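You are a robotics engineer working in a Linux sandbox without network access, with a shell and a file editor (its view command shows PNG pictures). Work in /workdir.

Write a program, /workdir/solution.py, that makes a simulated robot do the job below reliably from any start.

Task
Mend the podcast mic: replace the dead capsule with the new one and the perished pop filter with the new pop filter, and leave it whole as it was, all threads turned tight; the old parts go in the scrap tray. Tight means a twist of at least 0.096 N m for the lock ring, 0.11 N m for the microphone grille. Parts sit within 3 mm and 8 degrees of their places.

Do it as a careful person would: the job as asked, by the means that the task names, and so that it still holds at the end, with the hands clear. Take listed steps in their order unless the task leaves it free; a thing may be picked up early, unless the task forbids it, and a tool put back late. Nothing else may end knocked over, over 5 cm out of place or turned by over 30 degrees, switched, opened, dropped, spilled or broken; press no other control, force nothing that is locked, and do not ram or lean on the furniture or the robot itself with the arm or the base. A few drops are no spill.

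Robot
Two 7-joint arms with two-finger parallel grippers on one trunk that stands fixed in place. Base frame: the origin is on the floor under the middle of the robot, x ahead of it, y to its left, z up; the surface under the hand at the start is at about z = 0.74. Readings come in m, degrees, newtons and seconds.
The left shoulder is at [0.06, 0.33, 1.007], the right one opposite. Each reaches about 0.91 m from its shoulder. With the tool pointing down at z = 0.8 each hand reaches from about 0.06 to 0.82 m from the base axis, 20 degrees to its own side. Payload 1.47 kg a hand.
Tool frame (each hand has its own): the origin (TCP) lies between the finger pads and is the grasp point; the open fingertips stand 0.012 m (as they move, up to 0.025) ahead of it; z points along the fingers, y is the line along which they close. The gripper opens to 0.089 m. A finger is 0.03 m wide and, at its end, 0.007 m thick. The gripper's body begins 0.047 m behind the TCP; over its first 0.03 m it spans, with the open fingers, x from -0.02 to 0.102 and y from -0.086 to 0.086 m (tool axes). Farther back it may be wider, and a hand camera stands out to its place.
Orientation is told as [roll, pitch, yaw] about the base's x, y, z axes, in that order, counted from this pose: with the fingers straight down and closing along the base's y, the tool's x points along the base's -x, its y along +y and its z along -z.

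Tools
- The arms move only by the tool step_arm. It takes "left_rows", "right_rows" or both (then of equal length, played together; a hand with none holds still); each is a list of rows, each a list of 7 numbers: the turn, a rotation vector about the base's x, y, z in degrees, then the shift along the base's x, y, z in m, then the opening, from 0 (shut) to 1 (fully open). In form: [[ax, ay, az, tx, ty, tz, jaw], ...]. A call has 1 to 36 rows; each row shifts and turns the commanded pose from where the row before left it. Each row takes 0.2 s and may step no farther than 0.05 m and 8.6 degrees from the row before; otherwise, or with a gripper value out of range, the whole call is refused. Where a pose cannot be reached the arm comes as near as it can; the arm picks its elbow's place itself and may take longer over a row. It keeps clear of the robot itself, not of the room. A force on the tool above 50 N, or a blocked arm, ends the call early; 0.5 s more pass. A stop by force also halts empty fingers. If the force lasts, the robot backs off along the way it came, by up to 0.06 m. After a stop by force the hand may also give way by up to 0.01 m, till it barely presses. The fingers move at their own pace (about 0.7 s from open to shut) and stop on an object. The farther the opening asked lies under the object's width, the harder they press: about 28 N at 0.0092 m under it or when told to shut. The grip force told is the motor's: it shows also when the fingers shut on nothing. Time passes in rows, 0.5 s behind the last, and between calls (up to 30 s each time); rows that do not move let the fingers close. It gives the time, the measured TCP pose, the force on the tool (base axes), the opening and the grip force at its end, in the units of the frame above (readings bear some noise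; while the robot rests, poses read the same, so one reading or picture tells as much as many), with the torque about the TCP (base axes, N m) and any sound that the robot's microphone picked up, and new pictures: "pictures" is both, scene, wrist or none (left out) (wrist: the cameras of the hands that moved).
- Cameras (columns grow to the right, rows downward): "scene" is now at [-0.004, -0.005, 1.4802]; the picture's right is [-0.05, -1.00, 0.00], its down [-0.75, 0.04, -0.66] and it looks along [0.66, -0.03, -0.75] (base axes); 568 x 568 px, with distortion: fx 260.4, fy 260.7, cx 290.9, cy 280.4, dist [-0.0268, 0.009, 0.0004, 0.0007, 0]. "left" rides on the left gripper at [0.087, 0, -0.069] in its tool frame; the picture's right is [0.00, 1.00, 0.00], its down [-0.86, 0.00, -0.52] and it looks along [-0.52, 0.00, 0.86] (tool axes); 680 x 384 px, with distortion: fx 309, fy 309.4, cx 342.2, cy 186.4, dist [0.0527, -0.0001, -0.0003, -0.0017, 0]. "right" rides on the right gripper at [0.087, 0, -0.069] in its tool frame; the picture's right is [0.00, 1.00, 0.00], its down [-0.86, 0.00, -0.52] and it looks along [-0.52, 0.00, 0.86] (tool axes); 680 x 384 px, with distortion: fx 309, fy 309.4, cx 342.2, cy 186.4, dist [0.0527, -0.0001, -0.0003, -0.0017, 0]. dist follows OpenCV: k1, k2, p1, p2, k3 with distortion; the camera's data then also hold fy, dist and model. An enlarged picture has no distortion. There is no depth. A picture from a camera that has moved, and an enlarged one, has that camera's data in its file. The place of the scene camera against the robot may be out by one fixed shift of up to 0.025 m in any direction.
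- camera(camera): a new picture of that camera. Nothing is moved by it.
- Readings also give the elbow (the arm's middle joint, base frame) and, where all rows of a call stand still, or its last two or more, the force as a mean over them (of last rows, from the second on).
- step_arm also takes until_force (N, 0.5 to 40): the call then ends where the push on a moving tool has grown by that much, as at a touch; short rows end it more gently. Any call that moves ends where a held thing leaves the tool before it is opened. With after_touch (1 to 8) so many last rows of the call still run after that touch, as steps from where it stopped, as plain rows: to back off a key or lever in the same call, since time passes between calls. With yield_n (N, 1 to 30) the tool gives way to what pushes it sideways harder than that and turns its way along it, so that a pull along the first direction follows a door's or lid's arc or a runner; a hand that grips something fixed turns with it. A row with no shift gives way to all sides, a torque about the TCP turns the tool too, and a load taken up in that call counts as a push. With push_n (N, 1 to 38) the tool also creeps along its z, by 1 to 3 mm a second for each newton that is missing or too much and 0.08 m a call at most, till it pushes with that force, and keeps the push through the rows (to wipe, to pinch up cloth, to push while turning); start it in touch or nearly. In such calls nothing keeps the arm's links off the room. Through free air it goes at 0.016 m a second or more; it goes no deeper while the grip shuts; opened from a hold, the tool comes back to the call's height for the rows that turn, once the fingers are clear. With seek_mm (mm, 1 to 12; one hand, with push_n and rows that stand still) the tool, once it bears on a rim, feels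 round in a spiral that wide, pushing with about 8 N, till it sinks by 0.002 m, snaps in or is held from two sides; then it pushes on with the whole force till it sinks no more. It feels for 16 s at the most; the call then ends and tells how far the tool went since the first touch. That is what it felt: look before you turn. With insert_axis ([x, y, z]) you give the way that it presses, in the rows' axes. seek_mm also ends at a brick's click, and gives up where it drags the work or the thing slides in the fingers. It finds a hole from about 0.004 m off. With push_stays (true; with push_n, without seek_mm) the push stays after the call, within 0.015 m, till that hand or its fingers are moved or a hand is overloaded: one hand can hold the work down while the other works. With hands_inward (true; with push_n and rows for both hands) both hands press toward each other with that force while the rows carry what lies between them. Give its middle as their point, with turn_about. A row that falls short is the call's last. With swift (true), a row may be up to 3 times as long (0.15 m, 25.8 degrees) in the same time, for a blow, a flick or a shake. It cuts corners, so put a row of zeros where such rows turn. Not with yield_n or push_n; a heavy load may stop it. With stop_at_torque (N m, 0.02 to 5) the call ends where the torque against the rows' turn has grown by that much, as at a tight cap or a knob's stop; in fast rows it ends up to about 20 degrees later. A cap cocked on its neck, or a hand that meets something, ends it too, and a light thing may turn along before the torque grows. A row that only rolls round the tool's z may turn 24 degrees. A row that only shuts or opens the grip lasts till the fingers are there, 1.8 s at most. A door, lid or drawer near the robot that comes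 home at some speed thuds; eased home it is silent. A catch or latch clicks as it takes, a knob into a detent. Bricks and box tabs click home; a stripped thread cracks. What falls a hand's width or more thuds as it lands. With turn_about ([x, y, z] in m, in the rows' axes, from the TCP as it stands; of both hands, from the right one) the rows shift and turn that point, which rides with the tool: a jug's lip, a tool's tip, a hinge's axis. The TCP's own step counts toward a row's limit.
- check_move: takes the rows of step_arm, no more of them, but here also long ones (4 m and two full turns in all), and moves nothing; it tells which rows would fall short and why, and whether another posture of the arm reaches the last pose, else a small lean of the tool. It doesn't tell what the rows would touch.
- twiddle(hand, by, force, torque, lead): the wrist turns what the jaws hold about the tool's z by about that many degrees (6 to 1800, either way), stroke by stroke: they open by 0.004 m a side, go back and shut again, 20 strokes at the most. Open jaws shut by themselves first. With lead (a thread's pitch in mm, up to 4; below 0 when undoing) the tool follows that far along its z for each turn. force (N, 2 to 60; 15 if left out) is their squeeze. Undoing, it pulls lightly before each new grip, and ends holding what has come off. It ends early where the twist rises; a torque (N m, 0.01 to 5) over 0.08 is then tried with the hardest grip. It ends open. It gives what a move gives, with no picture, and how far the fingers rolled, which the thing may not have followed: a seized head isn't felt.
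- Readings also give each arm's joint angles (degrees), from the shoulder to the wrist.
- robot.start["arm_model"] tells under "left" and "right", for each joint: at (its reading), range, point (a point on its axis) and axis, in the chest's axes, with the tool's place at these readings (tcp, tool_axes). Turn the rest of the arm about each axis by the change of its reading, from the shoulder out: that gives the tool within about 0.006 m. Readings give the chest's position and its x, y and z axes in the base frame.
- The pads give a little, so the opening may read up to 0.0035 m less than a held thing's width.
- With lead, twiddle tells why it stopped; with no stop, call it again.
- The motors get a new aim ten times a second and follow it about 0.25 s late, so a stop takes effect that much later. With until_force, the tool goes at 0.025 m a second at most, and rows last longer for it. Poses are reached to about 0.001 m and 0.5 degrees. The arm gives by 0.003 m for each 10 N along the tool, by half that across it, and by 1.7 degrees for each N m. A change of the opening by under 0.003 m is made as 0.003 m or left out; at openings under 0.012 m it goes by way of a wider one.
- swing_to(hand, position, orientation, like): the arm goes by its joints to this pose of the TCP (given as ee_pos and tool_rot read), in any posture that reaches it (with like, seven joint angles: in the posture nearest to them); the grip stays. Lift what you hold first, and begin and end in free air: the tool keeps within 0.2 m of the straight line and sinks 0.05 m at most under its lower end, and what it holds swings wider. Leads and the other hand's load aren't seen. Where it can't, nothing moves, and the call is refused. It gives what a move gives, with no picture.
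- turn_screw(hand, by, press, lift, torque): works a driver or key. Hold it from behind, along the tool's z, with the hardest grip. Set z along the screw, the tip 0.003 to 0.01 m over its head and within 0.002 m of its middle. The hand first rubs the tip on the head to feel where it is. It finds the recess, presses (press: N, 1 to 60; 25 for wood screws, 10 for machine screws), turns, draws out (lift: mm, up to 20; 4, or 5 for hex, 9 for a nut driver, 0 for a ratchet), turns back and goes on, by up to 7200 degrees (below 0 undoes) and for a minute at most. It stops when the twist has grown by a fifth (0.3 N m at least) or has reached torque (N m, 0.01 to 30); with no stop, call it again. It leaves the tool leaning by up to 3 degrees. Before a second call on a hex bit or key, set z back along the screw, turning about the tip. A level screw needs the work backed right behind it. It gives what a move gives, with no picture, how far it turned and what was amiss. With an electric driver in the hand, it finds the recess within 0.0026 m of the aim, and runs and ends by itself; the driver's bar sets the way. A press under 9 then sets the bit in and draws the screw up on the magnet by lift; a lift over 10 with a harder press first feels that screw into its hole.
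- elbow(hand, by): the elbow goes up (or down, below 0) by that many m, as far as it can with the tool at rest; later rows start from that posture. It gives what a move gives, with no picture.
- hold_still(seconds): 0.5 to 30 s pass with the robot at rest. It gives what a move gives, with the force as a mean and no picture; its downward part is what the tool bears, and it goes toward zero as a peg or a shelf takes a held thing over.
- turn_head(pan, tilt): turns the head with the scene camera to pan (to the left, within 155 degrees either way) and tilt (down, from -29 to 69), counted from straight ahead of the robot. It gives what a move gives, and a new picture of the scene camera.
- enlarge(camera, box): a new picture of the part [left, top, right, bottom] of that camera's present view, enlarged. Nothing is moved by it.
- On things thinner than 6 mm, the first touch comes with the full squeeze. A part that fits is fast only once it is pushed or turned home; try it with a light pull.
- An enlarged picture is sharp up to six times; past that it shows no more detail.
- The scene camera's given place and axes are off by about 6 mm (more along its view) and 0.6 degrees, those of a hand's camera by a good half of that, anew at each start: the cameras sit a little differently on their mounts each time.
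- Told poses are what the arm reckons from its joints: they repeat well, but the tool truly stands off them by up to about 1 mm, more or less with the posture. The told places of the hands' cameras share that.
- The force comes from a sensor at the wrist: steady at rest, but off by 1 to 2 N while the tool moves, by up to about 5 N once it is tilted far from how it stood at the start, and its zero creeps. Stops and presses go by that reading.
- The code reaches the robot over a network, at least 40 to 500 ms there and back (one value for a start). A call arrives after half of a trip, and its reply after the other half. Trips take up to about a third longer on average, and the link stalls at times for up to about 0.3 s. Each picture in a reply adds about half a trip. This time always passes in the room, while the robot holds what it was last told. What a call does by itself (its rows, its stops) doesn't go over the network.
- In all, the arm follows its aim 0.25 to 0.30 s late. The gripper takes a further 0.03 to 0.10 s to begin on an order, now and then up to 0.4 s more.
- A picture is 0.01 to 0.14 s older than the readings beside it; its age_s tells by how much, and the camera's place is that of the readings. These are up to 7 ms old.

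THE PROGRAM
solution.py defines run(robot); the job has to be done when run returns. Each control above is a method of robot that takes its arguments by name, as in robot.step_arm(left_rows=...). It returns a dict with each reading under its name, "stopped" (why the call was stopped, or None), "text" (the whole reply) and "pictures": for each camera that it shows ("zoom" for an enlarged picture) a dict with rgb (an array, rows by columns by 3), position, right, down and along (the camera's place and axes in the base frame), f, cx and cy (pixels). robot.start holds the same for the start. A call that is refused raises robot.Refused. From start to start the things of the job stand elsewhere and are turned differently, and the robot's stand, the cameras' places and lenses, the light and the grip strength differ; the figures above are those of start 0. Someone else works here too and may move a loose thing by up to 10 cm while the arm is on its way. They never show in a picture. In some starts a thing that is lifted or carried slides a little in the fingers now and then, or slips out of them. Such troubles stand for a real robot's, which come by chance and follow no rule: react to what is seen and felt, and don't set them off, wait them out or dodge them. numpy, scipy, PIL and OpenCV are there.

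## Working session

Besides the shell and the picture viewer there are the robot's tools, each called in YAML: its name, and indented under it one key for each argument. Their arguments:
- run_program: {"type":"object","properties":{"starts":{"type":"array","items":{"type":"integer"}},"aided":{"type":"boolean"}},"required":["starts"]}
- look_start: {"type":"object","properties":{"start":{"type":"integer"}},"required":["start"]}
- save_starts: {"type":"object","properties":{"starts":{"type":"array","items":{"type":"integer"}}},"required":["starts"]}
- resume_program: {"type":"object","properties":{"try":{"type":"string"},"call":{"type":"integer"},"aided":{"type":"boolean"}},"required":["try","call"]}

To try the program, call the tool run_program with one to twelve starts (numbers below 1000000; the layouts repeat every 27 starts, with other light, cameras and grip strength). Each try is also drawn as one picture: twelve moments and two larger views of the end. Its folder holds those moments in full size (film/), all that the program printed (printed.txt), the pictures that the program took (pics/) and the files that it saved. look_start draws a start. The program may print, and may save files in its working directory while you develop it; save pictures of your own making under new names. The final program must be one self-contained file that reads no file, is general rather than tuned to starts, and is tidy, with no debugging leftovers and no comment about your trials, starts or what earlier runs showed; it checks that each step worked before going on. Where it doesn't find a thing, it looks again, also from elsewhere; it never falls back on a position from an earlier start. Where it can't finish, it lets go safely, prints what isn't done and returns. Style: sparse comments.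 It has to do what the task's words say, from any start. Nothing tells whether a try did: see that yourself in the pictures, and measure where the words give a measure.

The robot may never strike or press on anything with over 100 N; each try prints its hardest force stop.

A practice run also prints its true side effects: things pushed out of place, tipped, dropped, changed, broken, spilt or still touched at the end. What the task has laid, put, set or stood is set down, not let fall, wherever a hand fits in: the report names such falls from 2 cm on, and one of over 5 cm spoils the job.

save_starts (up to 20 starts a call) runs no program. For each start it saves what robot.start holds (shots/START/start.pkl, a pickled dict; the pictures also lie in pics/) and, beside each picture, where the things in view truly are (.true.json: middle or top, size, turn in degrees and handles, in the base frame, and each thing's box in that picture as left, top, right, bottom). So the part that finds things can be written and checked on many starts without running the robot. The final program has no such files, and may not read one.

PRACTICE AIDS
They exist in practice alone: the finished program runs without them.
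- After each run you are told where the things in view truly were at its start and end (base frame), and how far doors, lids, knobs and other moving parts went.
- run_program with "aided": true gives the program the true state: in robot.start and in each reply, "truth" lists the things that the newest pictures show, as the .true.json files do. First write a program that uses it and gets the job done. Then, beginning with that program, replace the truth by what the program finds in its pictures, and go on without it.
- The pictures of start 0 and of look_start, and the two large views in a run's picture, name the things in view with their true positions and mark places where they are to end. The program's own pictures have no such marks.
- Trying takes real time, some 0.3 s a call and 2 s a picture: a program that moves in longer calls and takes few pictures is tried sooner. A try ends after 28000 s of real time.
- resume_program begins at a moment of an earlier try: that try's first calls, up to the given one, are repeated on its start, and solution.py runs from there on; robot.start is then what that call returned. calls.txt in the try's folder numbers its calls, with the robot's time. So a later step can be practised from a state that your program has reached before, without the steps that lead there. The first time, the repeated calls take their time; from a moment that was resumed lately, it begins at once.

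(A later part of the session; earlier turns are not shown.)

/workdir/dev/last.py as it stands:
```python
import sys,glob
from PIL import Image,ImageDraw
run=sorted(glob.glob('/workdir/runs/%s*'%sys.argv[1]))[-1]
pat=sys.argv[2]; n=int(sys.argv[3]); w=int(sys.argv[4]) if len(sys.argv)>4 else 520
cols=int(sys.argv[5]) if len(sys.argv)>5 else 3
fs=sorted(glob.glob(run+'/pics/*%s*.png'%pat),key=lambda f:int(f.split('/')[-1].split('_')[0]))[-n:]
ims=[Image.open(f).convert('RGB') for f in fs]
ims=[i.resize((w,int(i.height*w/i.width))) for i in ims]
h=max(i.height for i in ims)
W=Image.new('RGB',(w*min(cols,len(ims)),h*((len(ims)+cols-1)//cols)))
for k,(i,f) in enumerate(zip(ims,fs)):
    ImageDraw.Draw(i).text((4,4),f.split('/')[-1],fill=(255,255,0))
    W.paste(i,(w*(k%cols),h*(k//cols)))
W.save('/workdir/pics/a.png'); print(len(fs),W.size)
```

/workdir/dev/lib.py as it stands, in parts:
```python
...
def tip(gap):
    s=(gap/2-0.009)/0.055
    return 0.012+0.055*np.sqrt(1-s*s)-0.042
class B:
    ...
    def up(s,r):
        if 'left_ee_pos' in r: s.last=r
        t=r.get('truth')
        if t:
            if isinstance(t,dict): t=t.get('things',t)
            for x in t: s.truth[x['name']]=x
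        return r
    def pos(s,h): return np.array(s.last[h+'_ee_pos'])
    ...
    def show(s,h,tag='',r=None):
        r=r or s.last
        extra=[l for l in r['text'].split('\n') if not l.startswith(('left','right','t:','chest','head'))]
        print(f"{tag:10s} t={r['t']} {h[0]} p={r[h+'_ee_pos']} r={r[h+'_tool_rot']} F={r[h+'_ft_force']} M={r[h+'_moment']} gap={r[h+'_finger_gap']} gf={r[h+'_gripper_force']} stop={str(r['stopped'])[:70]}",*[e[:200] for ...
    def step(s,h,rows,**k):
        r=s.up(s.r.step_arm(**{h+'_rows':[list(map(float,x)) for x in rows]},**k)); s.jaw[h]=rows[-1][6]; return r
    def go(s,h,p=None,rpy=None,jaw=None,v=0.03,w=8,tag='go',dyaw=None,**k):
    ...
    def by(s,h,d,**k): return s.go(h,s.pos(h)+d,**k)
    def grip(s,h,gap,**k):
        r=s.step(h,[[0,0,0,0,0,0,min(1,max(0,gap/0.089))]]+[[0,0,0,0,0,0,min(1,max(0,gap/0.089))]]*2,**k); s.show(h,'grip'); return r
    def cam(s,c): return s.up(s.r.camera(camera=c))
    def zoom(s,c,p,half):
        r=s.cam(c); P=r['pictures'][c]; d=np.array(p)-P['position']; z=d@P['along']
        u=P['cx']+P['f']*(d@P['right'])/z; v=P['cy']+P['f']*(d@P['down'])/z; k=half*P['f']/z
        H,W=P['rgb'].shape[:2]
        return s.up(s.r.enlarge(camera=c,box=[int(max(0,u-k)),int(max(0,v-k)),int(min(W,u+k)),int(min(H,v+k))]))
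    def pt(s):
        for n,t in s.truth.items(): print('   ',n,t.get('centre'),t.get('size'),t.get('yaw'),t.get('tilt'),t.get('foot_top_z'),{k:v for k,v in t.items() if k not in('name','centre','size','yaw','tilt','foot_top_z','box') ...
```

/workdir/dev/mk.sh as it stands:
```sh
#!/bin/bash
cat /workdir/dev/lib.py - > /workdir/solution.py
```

resume_program:
  try: "011_start4"
  call: 127
  aided: true

```text
start 4: the program ran to its end; ended at 338 s after 26 calls; force stops 0; side effects: mc ring is still touched; picture: runs/012_start4/film.png
truly, at the start (base frame, m): podcast mic middle [0.617, 0.027, 0.795], turned -50.0 degrees; new capsule middle [0.57, -0.252, 0.765], turned -18.0 degrees; new pop filter middle [0.658, -0.184, 0.755], turned 150.0 degrees; foam windshield middle [0.617, 0.027, 0.875], turned -50.0 degrees; microphone grille middle [0.617, 0.027, 0.86], turned -50.0 degrees; scrap top [0.613, 0.298, 0.744], turned -123.0 degrees; scrap tray middle [0.613, 0.298, 0.752], turned -123.0 degrees; spares board middle [0.597, -0.279, 0.745], turned -91.0 degrees
truly, at the end (base frame, m): podcast mic middle [0.617, 0.027, 0.795], turned -50.0 degrees; new capsule middle [0.57, -0.252, 0.765], turned -18.0 degrees; damping ring middle [0.617, 0.027, 0.857], turned -49.0 degrees; resonator cap middle [0.451, 0.021, 0.745], turned -45.0 degrees; new pop filter middle [0.658, -0.184, 0.755], turned 150.0 degrees; foam windshield middle [0.451, -0.081, 0.768], turned -51.0 degrees; lock ring middle [0.617, 0.027, 0.902], turned 46.0 degrees; microphone grille middle [0.452, -0.179, 0.773], turned 45.0 degrees; dead capsule middle [0.617, 0.027, 0.855], turned -49.0 degrees; perished pop filter middle [0.449, 0.101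, 0.749], turned -44.0 degrees; scrap top [0.613, 0.298, 0.744], turned -123.0 degrees; microphone leaflet middle [0.887, 0.017, 0.873], turned -100.0 degrees; scrap tray middle [0.613, 0.298, 0.752], turned -123.0 degrees; spares board middle [0.597, -0.279, 0.745], turned -91.0 degrees
=22.3 stop=None
twiddle    t=299.8 r p=[0.6164, 0.0276, 0.8752] r=[-0.5, 0.1, -28.7] F=[-0.1, -0.3, -0.2] M=[0.04, 0.0, 0.0] gap=0.0521 gf=0.1 stop=None fingers rolled: -720.0 strokes: 5
{'name': 'lock ring', 'centre': [0.617, 0.027, 0.857], 'size': [0.035, 0.035, 0.021], 'yaw': -15.0, 'tilt': 0, 'foot_top_z': [0.847, 0.868]} {'name': 'podcast mic', 'centre': [0.617, 0.027, 0.795], 'size': [0.132, 0.132, 0.11], 'yaw': -50.0, 'tilt': 0, 'foot_top_z': [0.74, 0.85]}
twiddle    t=332.1 r p=[0.6174, 0.0273, 0.8817] r=[-0.4, 0.5, 31.1] F=[-0.1, -0.3, -0.6] M=[0.05, -0.01, 0.0] gap=0.034 gf=27.7 stop=it has come off its thread and is still held fingers rolled: -420.0 strokes: 3 stopped: it has come off its thread and is still held
{'name': 'lock ring', 'centre': [0.617, 0.027, 0.863], 'size': [0.035, 0.035, 0.021], 'yaw': 46.0, 'tilt': 1, 'foot_top_z': [0.853, 0.874]} {'name': 'podcast mic', 'centre': [0.617, 0.027, 0.795], 'size': [0.132, 0.132, 0.11], 'yaw': -50.0, 'tilt': 0, 'foot_top_z': [0.74, 0.85]}
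go         t=334.0 r p=[0.6171, 0.027, 0.8903] r=[-0.3, 0.4, 31.1] F=[-0.1, -0.4, -0.6] M=[0.06, -0.01, 0.0] gap=0.034 gf=28.2 stop=None
go         t=336.0 r p=[0.617, 0.027, 0.9202] r=[-0.3, 0.4, 31.1] F=[-0.2, -0.3, -0.6] M=[0.04, -0.02, 0.0] gap=0.034 gf=27.8 stop=None
    podcast mic [0.617, 0.027, 0.795] [0.132, 0.132, 0.11] -50.0 0 [0.74, 0.85] {}
    new capsule [0.57, -0.252, 0.765] [0.028, 0.028, 0.038] -18.0 0 [0.746, 0.784] {}
    resonator cap [0.451, 0.021, 0.745] [0.027, 0.027, 0.01] -45.0 0 [0.74, 0.75] {}
    new pop filter [0.658, -0.184, 0.755] [0.036, 0.036, 0.018] 150.0 0 [0.746, 0.764] {}
    foam windshield [0.451, -0.081, 0.768] [0.058, 0.056, 0.057] -51.0 0 [0.74, 0.797] {}
    lock ring [0.617, 0.027, 0.902] [0.035, 0.035, 0.021] 46.0 1 [0.891, 0.912] {}
    microphone grille [0.452, -0.179, 0.773] [0.047, 0.047, 0.067] 45.0 0 [0.74, 0.807] {}
    dead capsule [0.617, 0.027, 0.855] [0.028, 0.028, 0.038] -49.0 0 [0.836, 0.874] {}
    perished pop filter [0.449, 0.101, 0.749] [0.036, 0.036, 0.018] -44.0 0 [0.74, 0.758] {}
    scrap None [0.144, 0.114] -123.0 None None {'top': [0.613, 0.298, 0.744]}
    scrap tray [0.613, 0.298, 0.752] [0.15, 0.12, 0.025] -123.0 0 [0.74, 0.765] {}
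    spares board [0.597, -0.279, 0.745] [0.32, 0.17, 0.011] -91.0 0 [0.74, 0.751] {}
    microphone leaflet [0.887, 0.017, 0.873] [0.42, 0.193, 0.265] -100.0 0 [0.74, 1.005] {}
    damping ring [0.617, 0.027, 0.857] [0.028, 0.028, 0.009] -49.0 0 [0.853, 0.862] {}
```

```bash
cd /workdir; python3 dev/last.py 012 zoom 2; tail -1 runs/012*/calls.txt; head -22 runs/012*/printed.txt | tail -16
```

```text
2 (1040, 520)
153 337.7 s enlarge
go         t=229.0 r p=[0.6173, 0.0272, 0.8728] r=[-0.1, 0.1, -60.1] F=[0.1, -0.2, -0.5] M=[0.02, 0.04, -0.01] gap=0.0496 gf=0.0 stop=None
grip       t=230.8 r p=[0.617, 0.0276, 0.8732] r=[-0.2, 0.1, -60.1] F=[-0.5, -0.3, 0.1] M=[0.0, 0.0, -0.02] gap=0.0344 gf=23.2 stop=None
turn       t=231.9 r p=[0.617, 0.0276, 0.8733] r=[-0.2, 0.1, -56.2] F=[-0.6, -0.1, -0.3] M=[0.02, 0.0, -0.16] gap=0.0344 gf=23.2 stop=None
turn       t=233.0 r p=[0.617, 0.0276, 0.8733] r=[-0.2, 0.1, -52.5] F=[-0.6, -0.4, -0.4] M=[0.03, -0.04, -0.17] gap=0.0344 gf=22.6 stop=None
turn       t=234.0 r p=[0.6169, 0.0276, 0.8733] r=[-0.2, 0.1, -48.3] F=[-0.2, -0.2, -0.1] M=[0.0, -0.01, -0.12] gap=0.0344 gf=23.3 stop=None
turn       t=235.0 r p=[0.6169, 0.0276, 0.8733] r=[-0.2, 0.1, -44.4] F=[0.2, 0.5, -0.4] M=[-0.03, 0.0, -0.01] gap=0.0344 gf=22.8 stop=None
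turn       t=236.1 r p=[0.6168, 0.0275, 0.8733] r=[-0.1, 0.1, -40.1] F=[0.7, 0.1, -0.1] M=[-0.12, 0.07, -0.08] gap=0.0344 gf=22.6 stop=None
turn       t=237.1 r p=[0.6168, 0.0275, 0.8733] r=[-0.1, 0.0, -36.2] F=[0.0, 0.0, -0.3] M=[0.0, -0.03, -0.05] gap=0.0344 gf=22.5 stop=None
turn       t=238.1 r p=[0.6168, 0.0274, 0.8733] r=[0.0, 0.2, -32.1] F=[0.9, 0.3, -0.2] M=[-0.03, 0.02, -0.02] gap=0.0344 gf=22.7 stop=None
turn       t=239.1 r p=[0.6169, 0.0274, 0.8736] r=[-0.2, 0.2, -28.0] F=[0.0, 0.3, 0.1] M=[-0.04, -0.02, -0.01] gap=0.0344 gf=22.3 stop=None
twiddle    t=299.8 r p=[0.6164, 0.0276, 0.8752] r=[-0.5, 0.1, -28.7] F=[-0.1, -0.3, -0.2] M=[0.04, 0.0, 0.0] gap=0.0521 gf=0.1 stop=None fingers rolled: -720.0 strokes: 5
{'name': 'lock ring', 'centre': [0.617, 0.027, 0.857], 'size': [0.035, 0.035, 0.021], 'yaw': -15.0, 'tilt': 0, 'foot_top_z': [0.847, 0.868]} {'name': 'podcast mic', 'centre': [0.617, 0.027, 0.795], 'size': [0.132, 0.132, 0.11], 'yaw': -50.0, 'tilt': 0, 'foot_top_z': [0.74, 0.85]}
twiddle    t=332.1 r p=[0.6174, 0.0273, 0.8817] r=[-0.4, 0.5, 31.1] F=[-0.1, -0.3, -0.6] M=[0.05, -0.01, 0.0] gap=0.034 gf=27.7 stop=it has come off its thread and is still held fingers rolled: -420.0 strokes: 3 stopped: it has come off its thread and is still held
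{'name': 'lock ring', 'centre': [0.617, 0.027, 0.863], 'size': [0.035, 0.035, 0.021], 'yaw': 46.0, 'tilt': 1, 'foot_top_z': [0.853, 0.874]} {'name': 'podcast mic', 'centre': [0.617, 0.027, 0.795], 'size': [0.132, 0.132, 0.11], 'yaw': -50.0, 'tilt': 0, 'foot_top_z': [0.74, 0.85]}
go         t=334.0 r p=[0.6171, 0.027, 0.8903] r=[-0.3, 0.4, 31.1] F=[-0.1, -0.4, -0.6] M=[0.06, -0.01, 0.0] gap=0.034 gf=28.2 stop=None
go         t=336.0 r p=[0.617, 0.027, 0.9202] r=[-0.3, 0.4, 31.1] F=[-0.2, -0.3, -0.6] M=[0.04, -0.02, 0.0] gap=0.034 gf=27.8 stop=None
```

View /workdir/pics/a.png

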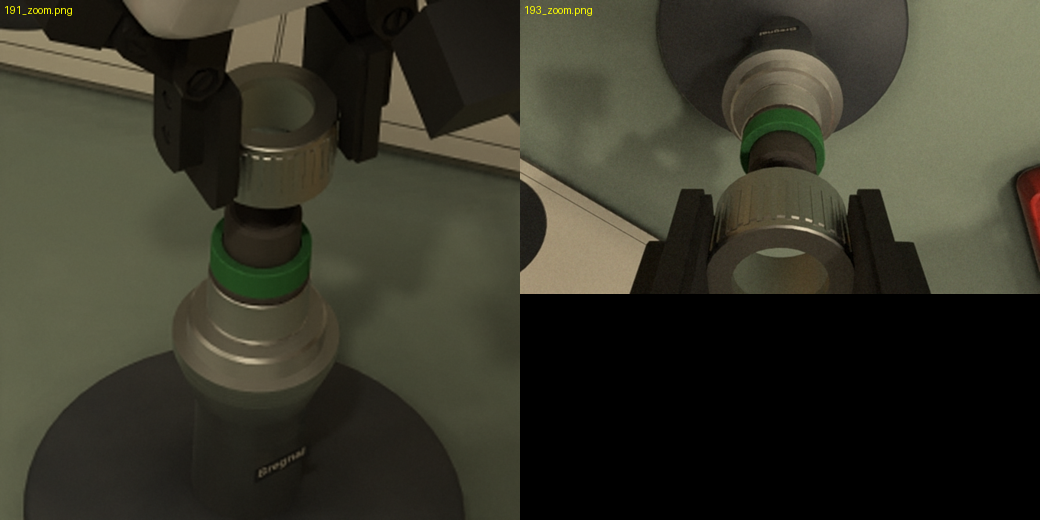

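```bash
cd /workdir; dev/mk.sh <<'EOF'
def run(robot):
    b=B(robot); h='right'
    m=np.array([0.6172,0.0272])
    def park(p):
        b.go(h,[*p,0.93],[0,0,0])
        b.go(h,[*p,0.785])
        b.by(h,[0,0,-0.03],v=0.002,until_force=2)
        b.grip(h,0.045)
        b.by(h,[0,0,0.15],pictures='wrist')
    park([0.52,-0.12])
    b.go(h,[m[0],m[1],0.93],[0,0,0])
    b.go(h,[m[0],m[1],0.8795],v=0.01)
    for g in (0.034,0.0305,0.027,0.0235): b.grip(h,g)
    for i in range(3): b.by(h,[0,0,0.003],tag='lift',v=0.002)
    b.by(h,[0,0,0.03],v=0.005)
    b.zoom('scene',[m[0],m[1],0.86],0.05)
    b.zoom(h,[m[0],m[1],0.86],0.05)
    b.pt()
EOF
```

```text
(no output)
```

resume_program:
  try: "012_start4"
  call: 153
  aided: true

```text
start 4: the program ran to its end; ended at 367 s after 19 calls; force stops 0; side effects: mc damper is still touched; picture: runs/013_start4/film.png
truly, at the start (base frame, m): podcast mic middle [0.617, 0.027, 0.795], turned -50.0 degrees; new capsule middle [0.57, -0.252, 0.765], turned -18.0 degrees; new pop filter middle [0.658, -0.184, 0.755], turned 150.0 degrees; foam windshield middle [0.617, 0.027, 0.875], turned -50.0 degrees; microphone grille middle [0.617, 0.027, 0.86], turned -50.0 degrees; scrap top [0.613, 0.298, 0.744], turned -123.0 degrees; scrap tray middle [0.613, 0.298, 0.752], turned -123.0 degrees; spares board middle [0.597, -0.279, 0.745], turned -91.0 degrees
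truly, at the end (base frame, m): podcast mic middle [0.617, 0.027, 0.795], turned -50.0 degrees; new capsule middle [0.57, -0.252, 0.765], turned -18.0 degrees; damping ring middle [0.617, 0.028, 0.897], turned -49.0 degrees; resonator cap middle [0.451, 0.021, 0.745], turned -45.0 degrees; new pop filter middle [0.658, -0.184, 0.755], turned 150.0 degrees; foam windshield middle [0.451, -0.081, 0.768], turned -51.0 degrees; lock ring middle [0.517, -0.119, 0.757], turned 14.0 degrees; microphone grille middle [0.452, -0.179, 0.773], turned 45.0 degrees; dead capsule middle [0.617, 0.027, 0.855], turned -49.0 degrees; perished pop filter middle [0.449, 0.101, 0.749], turned -44.0 degrees; scrap top [0.613, 0.298, 0.744], turned -123.0 degrees; microphone leaflet middle [0.887, 0.017, 0.873], turned -100.0 degrees; scrap tray middle [0.613, 0.298, 0.752], turned -123.0 degrees; spares board middle [0.597, -0.279, 0.745], turned -91.0 degrees
[0.6172, 0.0275, 0.8796] r=[0.1, -0.1, -0.1] F=[0.1, -0.2, -0.2] M=[0.02, 0.02, 0.0] gap=0.0451 gf=0.0 stop=None
grip       t=354.6 r p=[0.6172, 0.0275, 0.8799] r=[0.1, -0.2, -0.1] F=[-0.1, -0.3, -0.1] M=[0.04, 0.0, 0.0] gap=0.034 gf=0.1 stop=None
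grip       t=356.0 r p=[0.6172, 0.0276, 0.8799] r=[0.1, -0.2, -0.1] F=[0.1, -0.2, -0.2] M=[0.02, 0.02, 0.0] gap=0.03 gf=0.1 stop=None
grip       t=357.5 r p=[0.6172, 0.0276, 0.8799] r=[0.1, -0.2, -0.1] F=[0.1, 0.0, -0.1] M=[0.0, 0.02, 0.0] gap=0.0273 gf=0.0 stop=None
grip       t=358.9 r p=[0.6172, 0.0276, 0.8799] r=[0.1, -0.2, -0.1] F=[0.0, 0.0, -0.3] M=[-0.01, 0.0, 0.0] gap=0.0273 gf=15.3 stop=None
lift       t=360.1 r p=[0.6171, 0.0276, 0.8832] r=[0.1, -0.2, -0.1] F=[-0.2, -0.3, -0.2] M=[0.04, -0.02, 0.0] gap=0.0273 gf=16.0 stop=None
lift       t=361.3 r p=[0.617, 0.0274, 0.8865] r=[0.1, -0.2, -0.1] F=[0.1, -0.3, -0.4] M=[0.04, 0.01, 0.0] gap=0.0273 gf=15.4 stop=None
lift       t=362.5 r p=[0.6167, 0.0272, 0.8893] r=[0.1, -0.2, -0.1] F=[0.1, -0.3, -0.6] M=[0.05, 0.02, -0.01] gap=0.0273 gf=16.0 stop=None
go         t=365.3 r p=[0.6167, 0.0274, 0.9192] r=[0.1, -0.1, -0.2] F=[0.0, -0.3, -0.6] M=[0.03, 0.0, 0.0] gap=0.0273 gf=15.8 stop=None
    podcast mic [0.617, 0.027, 0.795] [0.132, 0.132, 0.11] -50.0 0 [0.74, 0.85] {}
    new capsule [0.57, -0.252, 0.765] [0.028, 0.028, 0.038] -18.0 0 [0.746, 0.784] {}
    damping ring [0.617, 0.028, 0.897] [0.028, 0.028, 0.009] -49.0 0 [0.892, 0.901] {}
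    resonator cap [0.451, 0.021, 0.745] [0.027, 0.027, 0.01] -45.0 0 [0.74, 0.75] {}
    new pop filter [0.658, -0.184, 0.755] [0.036, 0.036, 0.018] 150.0 0 [0.746, 0.764] {}
    foam windshield [0.451, -0.081, 0.768] [0.058, 0.056, 0.057] -51.0 0 [0.74, 0.797] {}
    lock ring [0.517, -0.119, 0.757] [0.035, 0.035, 0.021] 14.0 27 [0.737, 0.778] {}
    microphone grille [0.452, -0.179, 0.773] [0.047, 0.047, 0.067] 45.0 0 [0.74, 0.807] {}
    dead capsule [0.617, 0.027, 0.855] [0.028, 0.028, 0.038] -49.0 0 [0.836, 0.874] {}
    perished pop filter [0.449, 0.101, 0.749] [0.036, 0.036, 0.018] -44.0 0 [0.74, 0.758] {}
    scrap None [0.144, 0.114] -123.0 None None {'top': [0.613, 0.298, 0.744]}
    microphone leaflet [0.887, 0.017, 0.873] [0.42, 0.193, 0.265] -100.0 0 [0.74, 1.005] {}
    scrap tray [0.613, 0.298, 0.752] [0.15, 0.12, 0.025] -123.0 0 [0.74, 0.765] {}
    spares board [0.597, -0.279, 0.745] [0.32, 0.17, 0.011] -91.0 0 [0.74, 0.751] {}
    fittings board [0.65, -0.12, 0.359] [0.2, 0.2, 0.018] -90.0 0 [0.35, 0.368] {}
```

```bash
cd /workdir; python3 dev/last.py 013 zoom 2; tail -1 runs/013*/calls.txt; head -12 runs/013*/printed.txt
```

```text
2 (1040, 520)
172 367.0 s enlarge
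go         t=340.6 r p=[0.5203, -0.1185, 0.9303] r=[0.1, 0.2, 0.3] F=[-0.1, -0.2, -0.5] M=[0.02, 0.0, 0.0] gap=0.034 gf=28.3 stop=None
go         t=343.3 r p=[0.5196, -0.1209, 0.785] r=[0.1, 0.0, 0.3] F=[-0.1, -0.3, -0.6] M=[0.04, -0.02, 0.0] gap=0.034 gf=28.1 stop=None
go         t=345.0 r p=[0.5203, -0.1213, 0.7799] r=[0.1, 0.0, 0.3] F=[-0.1, -0.3, -0.3] M=[0.03, -0.01, 0.0] gap=0.034 gf=28.0 stop=stopped in row 5 (right hand): the force on the tool changed by as muc
grip       t=346.6 r p=[0.5203, -0.1212, 0.7799] r=[0.1, 0.0, 0.3] F=[0.2, -0.4, -0.5] M=[0.05, 0.04, 0.01] gap=0.0451 gf=0.0 stop=None
go         t=348.6 r p=[0.5201, -0.1215, 0.9294] r=[0.1, 0.0, 0.3] F=[-0.1, -0.8, -0.5] M=[0.09, 0.0, 0.01] gap=0.0451 gf=0.0 stop=None
go         t=350.9 r p=[0.6175, 0.0273, 0.9297] r=[0.0, 0.0, -0.1] F=[-0.1, -0.2, -0.4] M=[0.04, 0.0, 0.0] gap=0.0451 gf=0.1 stop=None
go         t=353.0 r p=[0.6172, 0.0275, 0.8796] r=[0.1, -0.1, -0.1] F=[0.1, -0.2, -0.2] M=[0.02, 0.02, 0.0] gap=0.0451 gf=0.0 stop=None
grip       t=354.6 r p=[0.6172, 0.0275, 0.8799] r=[0.1, -0.2, -0.1] F=[-0.1, -0.3, -0.1] M=[0.04, 0.0, 0.0] gap=0.034 gf=0.1 stop=None
grip       t=356.0 r p=[0.6172, 0.0276, 0.8799] r=[0.1, -0.2, -0.1] F=[0.1, -0.2, -0.2] M=[0.02, 0.02, 0.0] gap=0.03 gf=0.1 stop=None
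grip       t=357.5 r p=[0.6172, 0.0276, 0.8799] r=[0.1, -0.2, -0.1] F=[0.1, 0.0, -0.1] M=[0.0, 0.02, 0.0] gap=0.0273 gf=0.0 stop=None
grip       t=358.9 r p=[0.6172, 0.0276, 0.8799] r=[0.1, -0.2, -0.1] F=[0.0, 0.0, -0.3] M=[-0.01, 0.0, 0.0] gap=0.0273 gf=15.3 stop=None
lift       t=360.1 r p=[0.6171, 0.0276, 0.8832] r=[0.1, -0.2, -0.1] F=[-0.2, -0.3, -0.2] M=[0.04, -0.02, 0.0] gap=0.0273 gf=16.0 stop=None
```

View /workdir/pics/a.png

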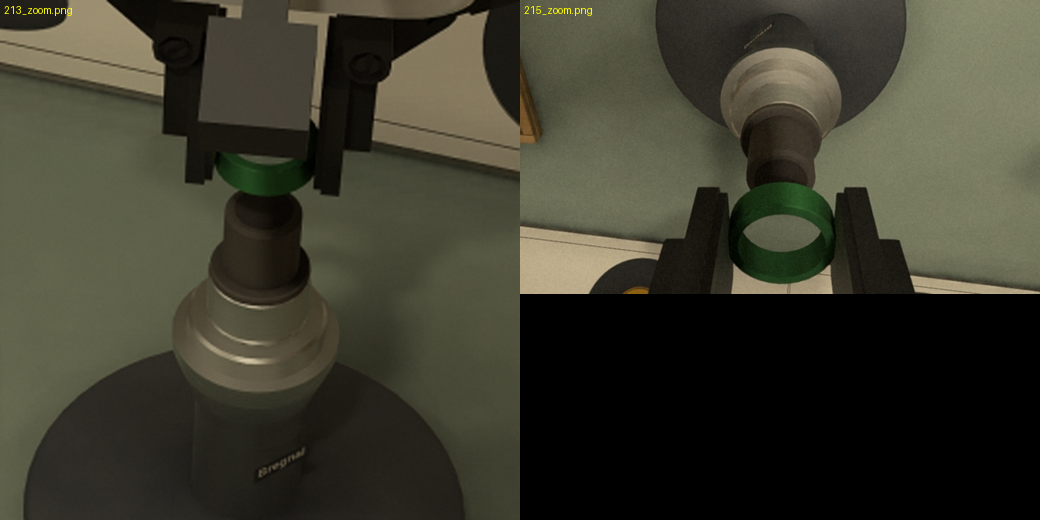

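```bash
cd /workdir; dev/mk.sh <<'EOF'
def run(robot):
    b=B(robot); h='right'
    m=np.array([0.6172,0.0272])
    def park(p,z=0.785):
        b.go(h,[*p,0.93],[0,0,0])
        b.go(h,[*p,z])
        b.by(h,[0,0,-0.03],v=0.002,until_force=2)
        b.grip(h,0.045)
        b.by(h,[0,0,0.15],pictures='wrist')
    park([0.52,-0.04])
    b.go(h,[m[0],m[1],0.93],[0,0,0])
    b.go(h,[m[0],m[1],0.8795],v=0.01)
    b.grip(h,0.0235)
    b.by(h,[0,0,0.04],v=0.005)
    park([0.52,0.06],0.775)
    b.go(h,[m[0],m[1],0.93],[0,0,0])
    b.go(h,[m[0],m[1],0.882],v=0.01)
    b.grip(h,0.012)
    for i in range(6): b.by(h,[0,0,0.002],tag='lift',v=0.002)
    b.by(h,[0,0,0.04],v=0.005)
    b.zoom('scene',[m[0],m[1],0.86],0.05)
    b.zoom(h,[m[0],m[1],0.86],0.05)
    park([0.53,0.14],0.80)
    b.go(h,[m[0],m[1],0.90],[0,0,0],jaw=1)
    b.zoom(h,[m[0],m[1],0.84],0.03)
    b.zoom('scene',[m[0],m[1],0.84],0.03)
    b.pt()
EOF
```

```text
(no output)
```

resume_program:
  try: "012_start4"
  call: 153
  aided: true

```text
start 4: the program ran to its end; ended at 399 s after 38 calls; force stops 0; side effects: none; picture: runs/014_start4/film.png
truly, at the start (base frame, m): podcast mic middle [0.617, 0.027, 0.795], turned -50.0 degrees; new capsule middle [0.57, -0.252, 0.765], turned -18.0 degrees; new pop filter middle [0.658, -0.184, 0.755], turned 150.0 degrees; foam windshield middle [0.617, 0.027, 0.875], turned -50.0 degrees; microphone grille middle [0.617, 0.027, 0.86], turned -50.0 degrees; scrap top [0.613, 0.298, 0.744], turned -123.0 degrees; scrap tray middle [0.613, 0.298, 0.752], turned -123.0 degrees; spares board middle [0.597, -0.279, 0.745], turned -91.0 degrees
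truly, at the end (base frame, m): podcast mic middle [0.617, 0.027, 0.795], turned -50.0 degrees; new capsule middle [0.57, -0.252, 0.765], turned -18.0 degrees; damping ring middle [0.52, 0.061, 0.744], turned -49.0 degrees; resonator cap middle [0.451, 0.021, 0.745], turned -45.0 degrees; new pop filter middle [0.658, -0.184, 0.755], turned 150.0 degrees; foam windshield middle [0.451, -0.081, 0.768], turned -51.0 degrees; lock ring middle [0.52, -0.039, 0.75], turned 15.0 degrees; microphone grille middle [0.452, -0.179, 0.773], turned 45.0 degrees; dead capsule middle [0.53, 0.14, 0.759], turned -46.0 degrees; perished pop filter middle [0.449, 0.101, 0.749], turned -44.0 degrees; scrap top [0.613, 0.298, 0.744], turned -123.0 degrees; microphone leaflet middle [0.887, 0.017, 0.873], turned -100.0 degrees; scrap tray middle [0.613, 0.298, 0.752], turned -123.0 degrees; spares board middle [0.597, -0.279, 0.745], turned -91.0 degrees
[0.6171, 0.0265, 0.8942] r=[-0.1, -0.3, 0.2] F=[-0.1, -0.4, -0.7] M=[0.05, -0.01, 0.0] gap=0.0208 gf=27.8 stop=None
go         t=381.5 r p=[0.6174, 0.0272, 0.9334] r=[-0.1, -0.3, 0.2] F=[-0.1, -0.2, -0.8] M=[0.02, -0.02, -0.01] gap=0.0208 gf=27.5 stop=None
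go         t=385.9 r p=[0.5306, 0.1394, 0.9301] r=[-0.2, 0.1, 0.1] F=[-0.1, -0.3, -0.9] M=[0.03, -0.01, 0.0] gap=0.0208 gf=27.9 stop=None
go         t=387.8 r p=[0.5292, 0.14, 0.7999] r=[-0.2, 0.0, 0.1] F=[0.0, -0.2, -0.5] M=[0.04, 0.01, 0.0] gap=0.0208 gf=28.3 stop=None
go         t=390.3 r p=[0.5295, 0.1402, 0.7883] r=[-0.2, 0.1, 0.1] F=[0.1, -0.2, 0.2] M=[0.06, -0.02, 0.0] gap=0.0208 gf=27.7 stop=stopped in row 9 (right hand): the force on the tool changed by as muc
grip       t=392.9 r p=[0.5295, 0.1401, 0.7883] r=[-0.2, 0.1, 0.1] F=[0.0, -0.5, -0.5] M=[0.07, 0.0, 0.0] gap=0.0447 gf=0.1 stop=None
go         t=395.0 r p=[0.5293, 0.1398, 0.938] r=[-0.1, 0.1, 0.1] F=[0.1, -0.5, -0.6] M=[0.08, 0.02, 0.0] gap=0.0447 gf=0.1 stop=None
go         t=396.9 r p=[0.6169, 0.0288, 0.9006] r=[0.4, 0.1, -0.1] F=[0.0, 0.0, -0.3] M=[0.01, 0.01, 0.0] gap=0.0888 gf=0.0 stop=None
    podcast mic [0.617, 0.027, 0.795] [0.132, 0.132, 0.11] -50.0 0 [0.74, 0.85] {}
    new capsule [0.57, -0.252, 0.765] [0.028, 0.028, 0.038] -18.0 0 [0.746, 0.784] {}
    damping ring [0.52, 0.061, 0.744] [0.028, 0.028, 0.009] -49.0 0 [0.74, 0.749] {}
    resonator cap [0.451, 0.021, 0.745] [0.027, 0.027, 0.01] -45.0 0 [0.74, 0.75] {}
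    new pop filter [0.658, -0.184, 0.755] [0.036, 0.036, 0.018] 150.0 0 [0.746, 0.764] {}
    foam windshield [0.451, -0.081, 0.768] [0.058, 0.056, 0.057] -51.0 0 [0.74, 0.797] {}
    lock ring [0.52, -0.039, 0.75] [0.035, 0.035, 0.021] 15.0 0 [0.74, 0.761] {}
    microphone grille [0.452, -0.179, 0.773] [0.047, 0.047, 0.067] 45.0 0 [0.74, 0.807] {}
    dead capsule [0.53, 0.14, 0.759] [0.028, 0.028, 0.038] -46.0 0 [0.74, 0.778] {}
    perished pop filter [0.449, 0.101, 0.749] [0.036, 0.036, 0.018] -44.0 0 [0.74, 0.758] {}
    scrap None [0.144, 0.114] -123.0 None None {'top': [0.613, 0.298, 0.744]}
    microphone leaflet [0.887, 0.017, 0.873] [0.42, 0.193, 0.265] -100.0 0 [0.74, 1.005] {}
    scrap tray [0.613, 0.298, 0.752] [0.15, 0.12, 0.025] -123.0 0 [0.74, 0.765] {}
    spares board [0.597, -0.279, 0.745] [0.32, 0.17, 0.011] -91.0 0 [0.74, 0.751] {}
    fittings board [0.65, -0.12, 0.359] [0.2, 0.2, 0.018] -90.0 0 [0.35, 0.368] {}
    valve stand [0.65, 0.1, 0.359] [0.2, 0.2, 0.019] -90.0 0 [0.35, 0.369] {}
```

```bash
cd /workdir; python3 dev/last.py 014 zoom 4 520 2; tail -1 runs/014*/calls.txt; grep -E "^(lift|grip)" runs/014*/printed.txt
```

```text
4 (1040, 1040)
191 398.6 s enlarge
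grip       t=346.1 r p=[0.5199, -0.0399, 0.7688] r=[0.0, 0.0, 0.1] F=[0.0, -0.1, -0.5] M=[0.02, 0.01, 0.0] gap=0.0451 gf=0.0 stop=None
grip       t=353.7 r p=[0.617, 0.027, 0.8803] r=[0.0, 0.0, 0.2] F=[-0.1, -0.2, -0.1] M=[0.02, -0.02, 0.0] gap=0.0273 gf=18.6 stop=None
grip       t=364.1 r p=[0.5203, 0.0607, 0.7662] r=[-0.1, 0.3, -0.3] F=[-0.1, -0.2, -0.2] M=[0.03, 0.0, 0.0] gap=0.0451 gf=0.1 stop=None
grip       t=371.6 r p=[0.6172, 0.0266, 0.882] r=[-0.1, -0.3, 0.2] F=[0.1, -0.3, -0.2] M=[0.04, 0.03, 0.01] gap=0.0208 gf=28.0 stop=None
lift       t=372.8 r p=[0.6169, 0.0268, 0.884] r=[-0.1, -0.3, 0.2] F=[0.0, -0.2, -0.6] M=[0.02, 0.01, 0.0] gap=0.0208 gf=27.7 stop=None
lift       t=374.0 r p=[0.617, 0.0267, 0.8859] r=[-0.1, -0.3, 0.2] F=[-0.2, -0.3, -1.1] M=[0.05, -0.02, 0.0] gap=0.0208 gf=27.7 stop=None
lift       t=375.2 r p=[0.6171, 0.0265, 0.8884] r=[-0.1, -0.3, 0.2] F=[0.1, -0.3, -0.7] M=[0.04, 0.02, 0.0] gap=0.0208 gf=27.4 stop=None
lift       t=376.5 r p=[0.617, 0.0263, 0.8901] r=[-0.1, -0.3, 0.2] F=[0.1, -0.1, -0.8] M=[0.01, 0.02, 0.0] gap=0.0208 gf=27.6 stop=None
lift       t=377.7 r p=[0.6171, 0.0263, 0.892] r=[-0.1, -0.3, 0.2] F=[0.1, -0.2, -0.7] M=[0.02, 0.02, 0.0] gap=0.0208 gf=27.3 stop=None
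lift       t=378.9 r p=[0.6171, 0.0265, 0.8942] r=[-0.1, -0.3, 0.2] F=[-0.1, -0.4, -0.7] M=[0.05, -0.01, 0.0] gap=0.0208 gf=27.8 stop=None
grip       t=392.9 r p=[0.5295, 0.1401, 0.7883] r=[-0.2, 0.1, 0.1] F=[0.0, -0.5, -0.5] M=[0.07, 0.0, 0.0] gap=0.0447 gf=0.1 stop=None
```

View /workdir/pics/a.png

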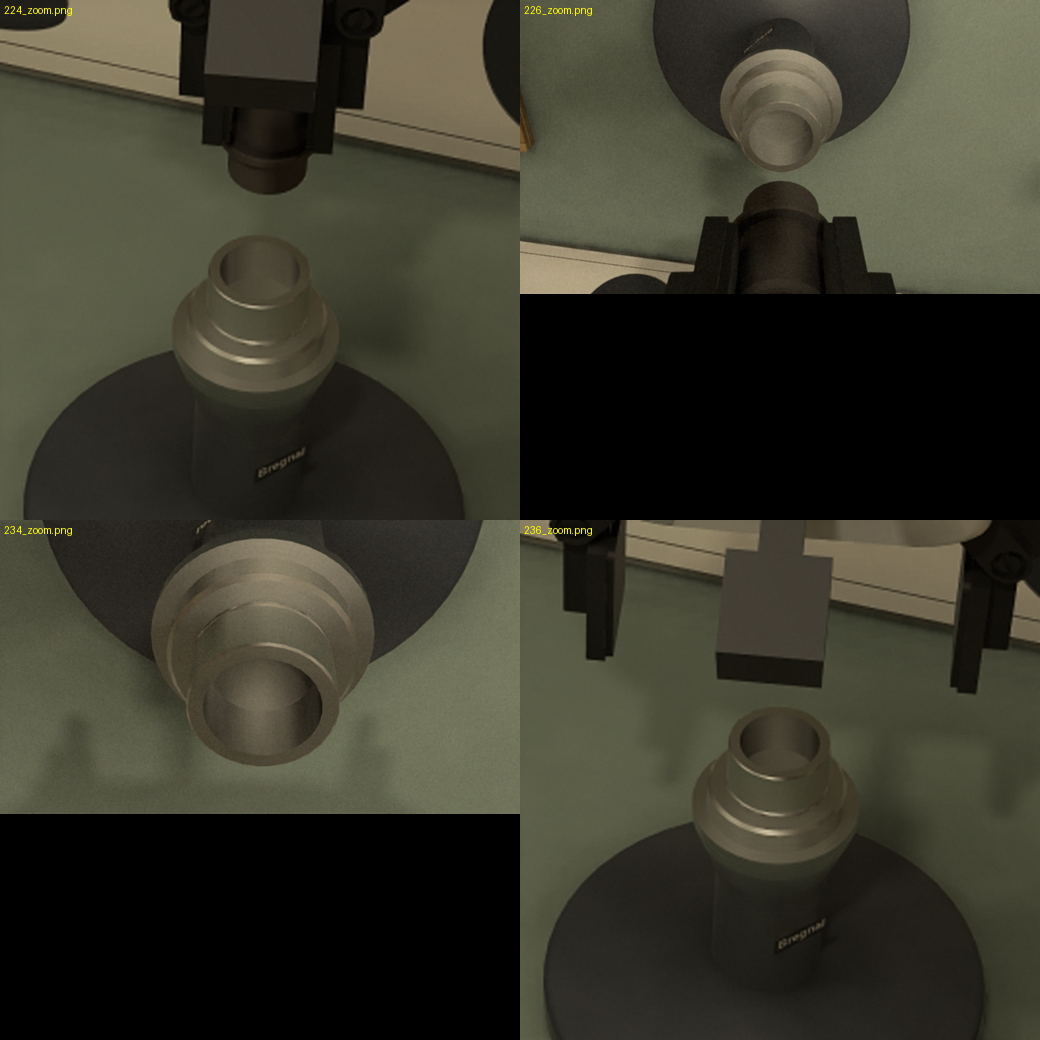

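```bash
cd /workdir
dev/mk.sh <<'EOF'
def run(robot):
    b=B(robot); h='right'
    m=np.array([0.6172,0.0272])
    def pick(p,z,gap,op=0.55,both=False):
        b.go(h,[*b.pos(h)[:2],0.93])
        if both:
            b.go(h,[*p,0.93],[0,0,-90],jaw=op); b.go(h,[*p,z+0.02]); b.go(h,[*p,z],v=0.005); b.grip(h,gap); b.grip(h,op*0.089); b.go(h,[*p,z],[0,0,0])
        else:
            b.go(h,[*p,0.93],[0,0,0],jaw=op); b.go(h,[*p,z+0.02])
        b.go(h,[*p,z],v=0.005); b.grip(h,gap); b.go(h,[*p,0.93],tag='picked')
    def put(z0,z1,op=0.045):
        b.go(h,[*m,0.93],[0,0,0]); b.go(h,[*m,z0],[0,0,0],v=0.01); b.go(h,[*m,z0],[0,0,0])
        b.go(h,[*m,z1-0.003],v=0.002,until_force=4,tag='put')
        print('   expected',z1)
        b.grip(h,op)
    pick([0.570,-0.252],0.792,0.012,both=True); put(0.902,0.882)
    pick([0.5203,0.0607],0.7672,0.022); put(0.906,0.8803)
    pick([0.52,-0.04],0.769,0.026); put(0.908,0.877)
    b.cam(h); print(b.truth['lock ring'])
    for k in range(3):
        r=b.up(robot.twiddle(hand=h,by=1440,force=15,lead=1.25,torque=0.15)); b.show(h,'twiddle')
        b.cam(h); print(b.truth['lock ring'],b.truth['podcast mic'])
        if r['stopped']: break
    b.pt()
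EOF
```

```text
(no output)
```

resume_program:
  try: "014_start4"
  call: 191
  aided: true

```text
start 4: the program ran to its end; ended at 662 s after 44 calls; force stops 0; side effects: none; picture: runs/015_start4/film.png
truly, at the start (base frame, m): podcast mic middle [0.617, 0.027, 0.795], turned -50.0 degrees; new capsule middle [0.57, -0.252, 0.765], turned -18.0 degrees; new pop filter middle [0.658, -0.184, 0.755], turned 150.0 degrees; foam windshield middle [0.617, 0.027, 0.875], turned -50.0 degrees; microphone grille middle [0.617, 0.027, 0.86], turned -50.0 degrees; scrap top [0.613, 0.298, 0.744], turned -123.0 degrees; scrap tray middle [0.613, 0.298, 0.752], turned -123.0 degrees; spares board middle [0.597, -0.279, 0.745], turned -91.0 degrees
truly, at the end (base frame, m): podcast mic middle [0.617, 0.027, 0.795], turned -50.0 degrees; new capsule middle [0.618, 0.027, 0.855], turned 65.0 degrees; damping ring middle [0.618, 0.028, 0.857], turned -35.0 degrees; resonator cap middle [0.451, 0.021, 0.745], turned -45.0 degrees; new pop filter middle [0.658, -0.184, 0.755], turned 150.0 degrees; foam windshield middle [0.451, -0.081, 0.768], turned -51.0 degrees; lock ring middle [0.62, 0.029, 0.865], turned -116.0 degrees; microphone grille middle [0.452, -0.179, 0.773], turned 45.0 degrees; dead capsule middle [0.529, 0.14, 0.759], turned -49.0 degrees; perished pop filter middle [0.449, 0.101, 0.749], turned -44.0 degrees; scrap top [0.613, 0.298, 0.744], turned -123.0 degrees; microphone leaflet middle [0.887, 0.017, 0.873], turned -100.0 degrees; scrap tray middle [0.613, 0.298, 0.752], turned -123.0 degrees; spares board middle [0.597, -0.279, 0.745], turned -91.0 degrees
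ize': [0.035, 0.035, 0.021], 'yaw': -115.0, 'tilt': 13, 'foot_top_z': [0.85, 0.88]} {'name': 'podcast mic', 'centre': [0.617, 0.027, 0.795], 'size': [0.132, 0.132, 0.11], 'yaw': -50.0, 'tilt': 0, 'foot_top_z': [0.74, 0.85]}
twiddle    t=599.2 r p=[0.6165, 0.0259, 0.8877] r=[0.1, 0.8, 48.3] F=[-0.1, -0.2, -0.5] M=[0.03, -0.01, -0.01] gap=0.0512 gf=0.0 stop=None fingers rolled: 900.0 strokes: 6
{'name': 'lock ring', 'centre': [0.616, 0.026, 0.865], 'size': [0.035, 0.035, 0.021], 'yaw': 64.0, 'tilt': 13, 'foot_top_z': [0.85, 0.88]} {'name': 'podcast mic', 'centre': [0.617, 0.027, 0.795], 'size': [0.132, 0.132, 0.11], 'yaw': -50.0, 'tilt': 0, 'foot_top_z': [0.74, 0.85]}
twiddle    t=661.3 r p=[0.6182, 0.0268, 0.8872] r=[0.3, 1.0, 47.7] F=[-0.3, -0.2, -0.6] M=[0.03, -0.04, 0.0] gap=0.0512 gf=0.1 stop=None fingers rolled: 900.0 strokes: 6
{'name': 'lock ring', 'centre': [0.62, 0.029, 0.865], 'size': [0.035, 0.035, 0.021], 'yaw': -116.0, 'tilt': 16, 'foot_top_z': [0.849, 0.881]} {'name': 'podcast mic', 'centre': [0.617, 0.027, 0.795], 'size': [0.132, 0.132, 0.11], 'yaw': -50.0, 'tilt': 0, 'foot_top_z': [0.74, 0.85]}
    podcast mic [0.617, 0.027, 0.795] [0.132, 0.132, 0.11] -50.0 0 [0.74, 0.85] {}
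    new capsule [0.618, 0.027, 0.855] [0.028, 0.028, 0.038] 65.0 0 [0.836, 0.874] {}
    damping ring [0.618, 0.028, 0.857] [0.028, 0.028, 0.009] -35.0 0 [0.853, 0.862] {}
    resonator cap [0.451, 0.021, 0.745] [0.027, 0.027, 0.01] -45.0 0 [0.74, 0.75] {}
    new pop filter [0.658, -0.184, 0.755] [0.036, 0.036, 0.018] 150.0 0 [0.746, 0.764] {}
    foam windshield [0.451, -0.081, 0.768] [0.058, 0.056, 0.057] -51.0 0 [0.74, 0.797] {}
    lock ring [0.62, 0.029, 0.865] [0.035, 0.035, 0.021] -116.0 16 [0.849, 0.881] {}
    microphone grille [0.452, -0.179, 0.773] [0.047, 0.047, 0.067] 45.0 0 [0.74, 0.807] {}
    dead capsule [0.529, 0.14, 0.759] [0.028, 0.028, 0.038] -49.0 0 [0.74, 0.778] {}
    perished pop filter [0.449, 0.101, 0.749] [0.036, 0.036, 0.018] -44.0 0 [0.74, 0.758] {}
    scrap None [0.144, 0.114] -123.0 None None {'top': [0.613, 0.298, 0.744]}
    microphone leaflet [0.887, 0.017, 0.873] [0.42, 0.193, 0.265] -100.0 0 [0.74, 1.005] {}
    scrap tray [0.613, 0.298, 0.752] [0.15, 0.12, 0.025] -123.0 0 [0.74, 0.765] {}
    spares board [0.597, -0.279, 0.745] [0.32, 0.17, 0.011] -91.0 0 [0.74, 0.751] {}
    valve stand [0.65, 0.1, 0.359] [0.2, 0.2, 0.019] -90.0 0 [0.35, 0.369] {}
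    fittings board [0.65, -0.12, 0.359] [0.2, 0.2, 0.018] -90.0 0 [0.35, 0.368] {}
```

```bash
cd /workdir; tail -1 runs/015*/calls.txt; grep -E "^(put|   exp|picked)" runs/015*/printed.txt
```

```text
235 661.6 s camera
picked     t=420.3 r p=[0.57, -0.252, 0.9302] r=[-0.1, 0.0, 0.3] F=[0.0, -0.5, -1.0] M=[0.06, 0.0, 0.0] gap=0.0208 gf=21.9 stop=None
put        t=429.0 r p=[0.6172, 0.0277, 0.8821] r=[0.0, 0.3, -0.2] F=[-0.2, -0.5, -0.1] M=[0.04, 0.0, 0.0] gap=0.0208 gf=22.6 stop=stopped in row 12 (right hand): the force on the tool changed by as mu
   expected 0.882
picked     t=440.8 r p=[0.5202, 0.0605, 0.9303] r=[0.0, -0.1, 0.3] F=[0.2, -0.3, -0.8] M=[0.04, 0.03, -0.01] gap=0.0273 gf=16.9 stop=None
put        t=449.1 r p=[0.6179, 0.0275, 0.8798] r=[0.0, -0.4, 0.3] F=[-0.1, -0.5, 0.0] M=[0.06, 0.02, 0.01] gap=0.0273 gf=16.2 stop=stopped in row 15 (right hand): the force on the tool changed by as mu
   expected 0.8803
picked     t=461.2 r p=[0.5203, -0.0411, 0.9299] r=[-0.1, 0.2, 0.2] F=[0.2, -0.6, -1.0] M=[0.07, 0.02, 0.0] gap=0.034 gf=25.0 stop=None
put        t=469.8 r p=[0.6171, 0.0271, 0.8909] r=[-0.1, -0.1, 0.1] F=[-0.1, -0.3, 0.2] M=[0.01, 0.01, 0.0] gap=0.034 gf=25.0 stop=stopped in row 11 (right hand): the force on the tool changed by as mu
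   expected 0.877
```

```bash
cd /workdir; grep -E " 46[0-9]\.| 47[0-9]\." runs/015*/calls.txt; ls -la --time-style=full-iso runs/ | tail -5
dev/mk.sh <<'EOF'
def run(robot):
    b=B(robot); h='right'
    b.jaw[h]=0.026/0.089
    j=b.jaw[h]
    b.show(h,'start')
    r=b.step(h,[[0,0,0,0,0,0,j]]*3,push_n=4,seek_mm=3); b.show(h,'seek')
    print(r['stopped'])
    b.zoom(h,[0.617,0.027,0.85],0.04); print(b.truth['lock ring'],b.truth['podcast mic'])
    r=b.up(robot.twiddle(hand=h,by=1440,force=15,lead=1.25,torque=0.15)); b.show(h,'twiddle')
    b.cam(h); print(b.truth['lock ring'],b.truth['podcast mic'])
    if not r['stopped']:
        r=b.up(robot.twiddle(hand=h,by=1440,force=15,lead=1.25,torque=0.15)); b.show(h,'twiddle')
        b.cam(h); print(b.truth['lock ring'],b.truth['podcast mic'])
    print(r['text'][-400:])
EOF
```

```text
223 461.2 s step_arm
224 463.6 s step_arm
225 465.8 s step_arm
226 466.8 s step_arm
227 469.8 s step_arm
228 471.4 s step_arm
229 471.7 s camera
drwxr-xr-x  4 agent agent 4096 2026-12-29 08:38:10.352474918 +0000 011_start4
drwxr-xr-x  4 agent agent 4096 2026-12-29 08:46:24.100452744 +0000 012_start4
drwxr-xr-x  4 agent agent 4096 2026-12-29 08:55:04.660429366 +0000 013_start4
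drwxr-xr-x  4 agent agent 4096 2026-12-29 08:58:56.460418956 +0000 014_start4
drwxr-xr-x  4 agent agent 4096 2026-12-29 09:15:51.184373386 +0000 015_start4
```

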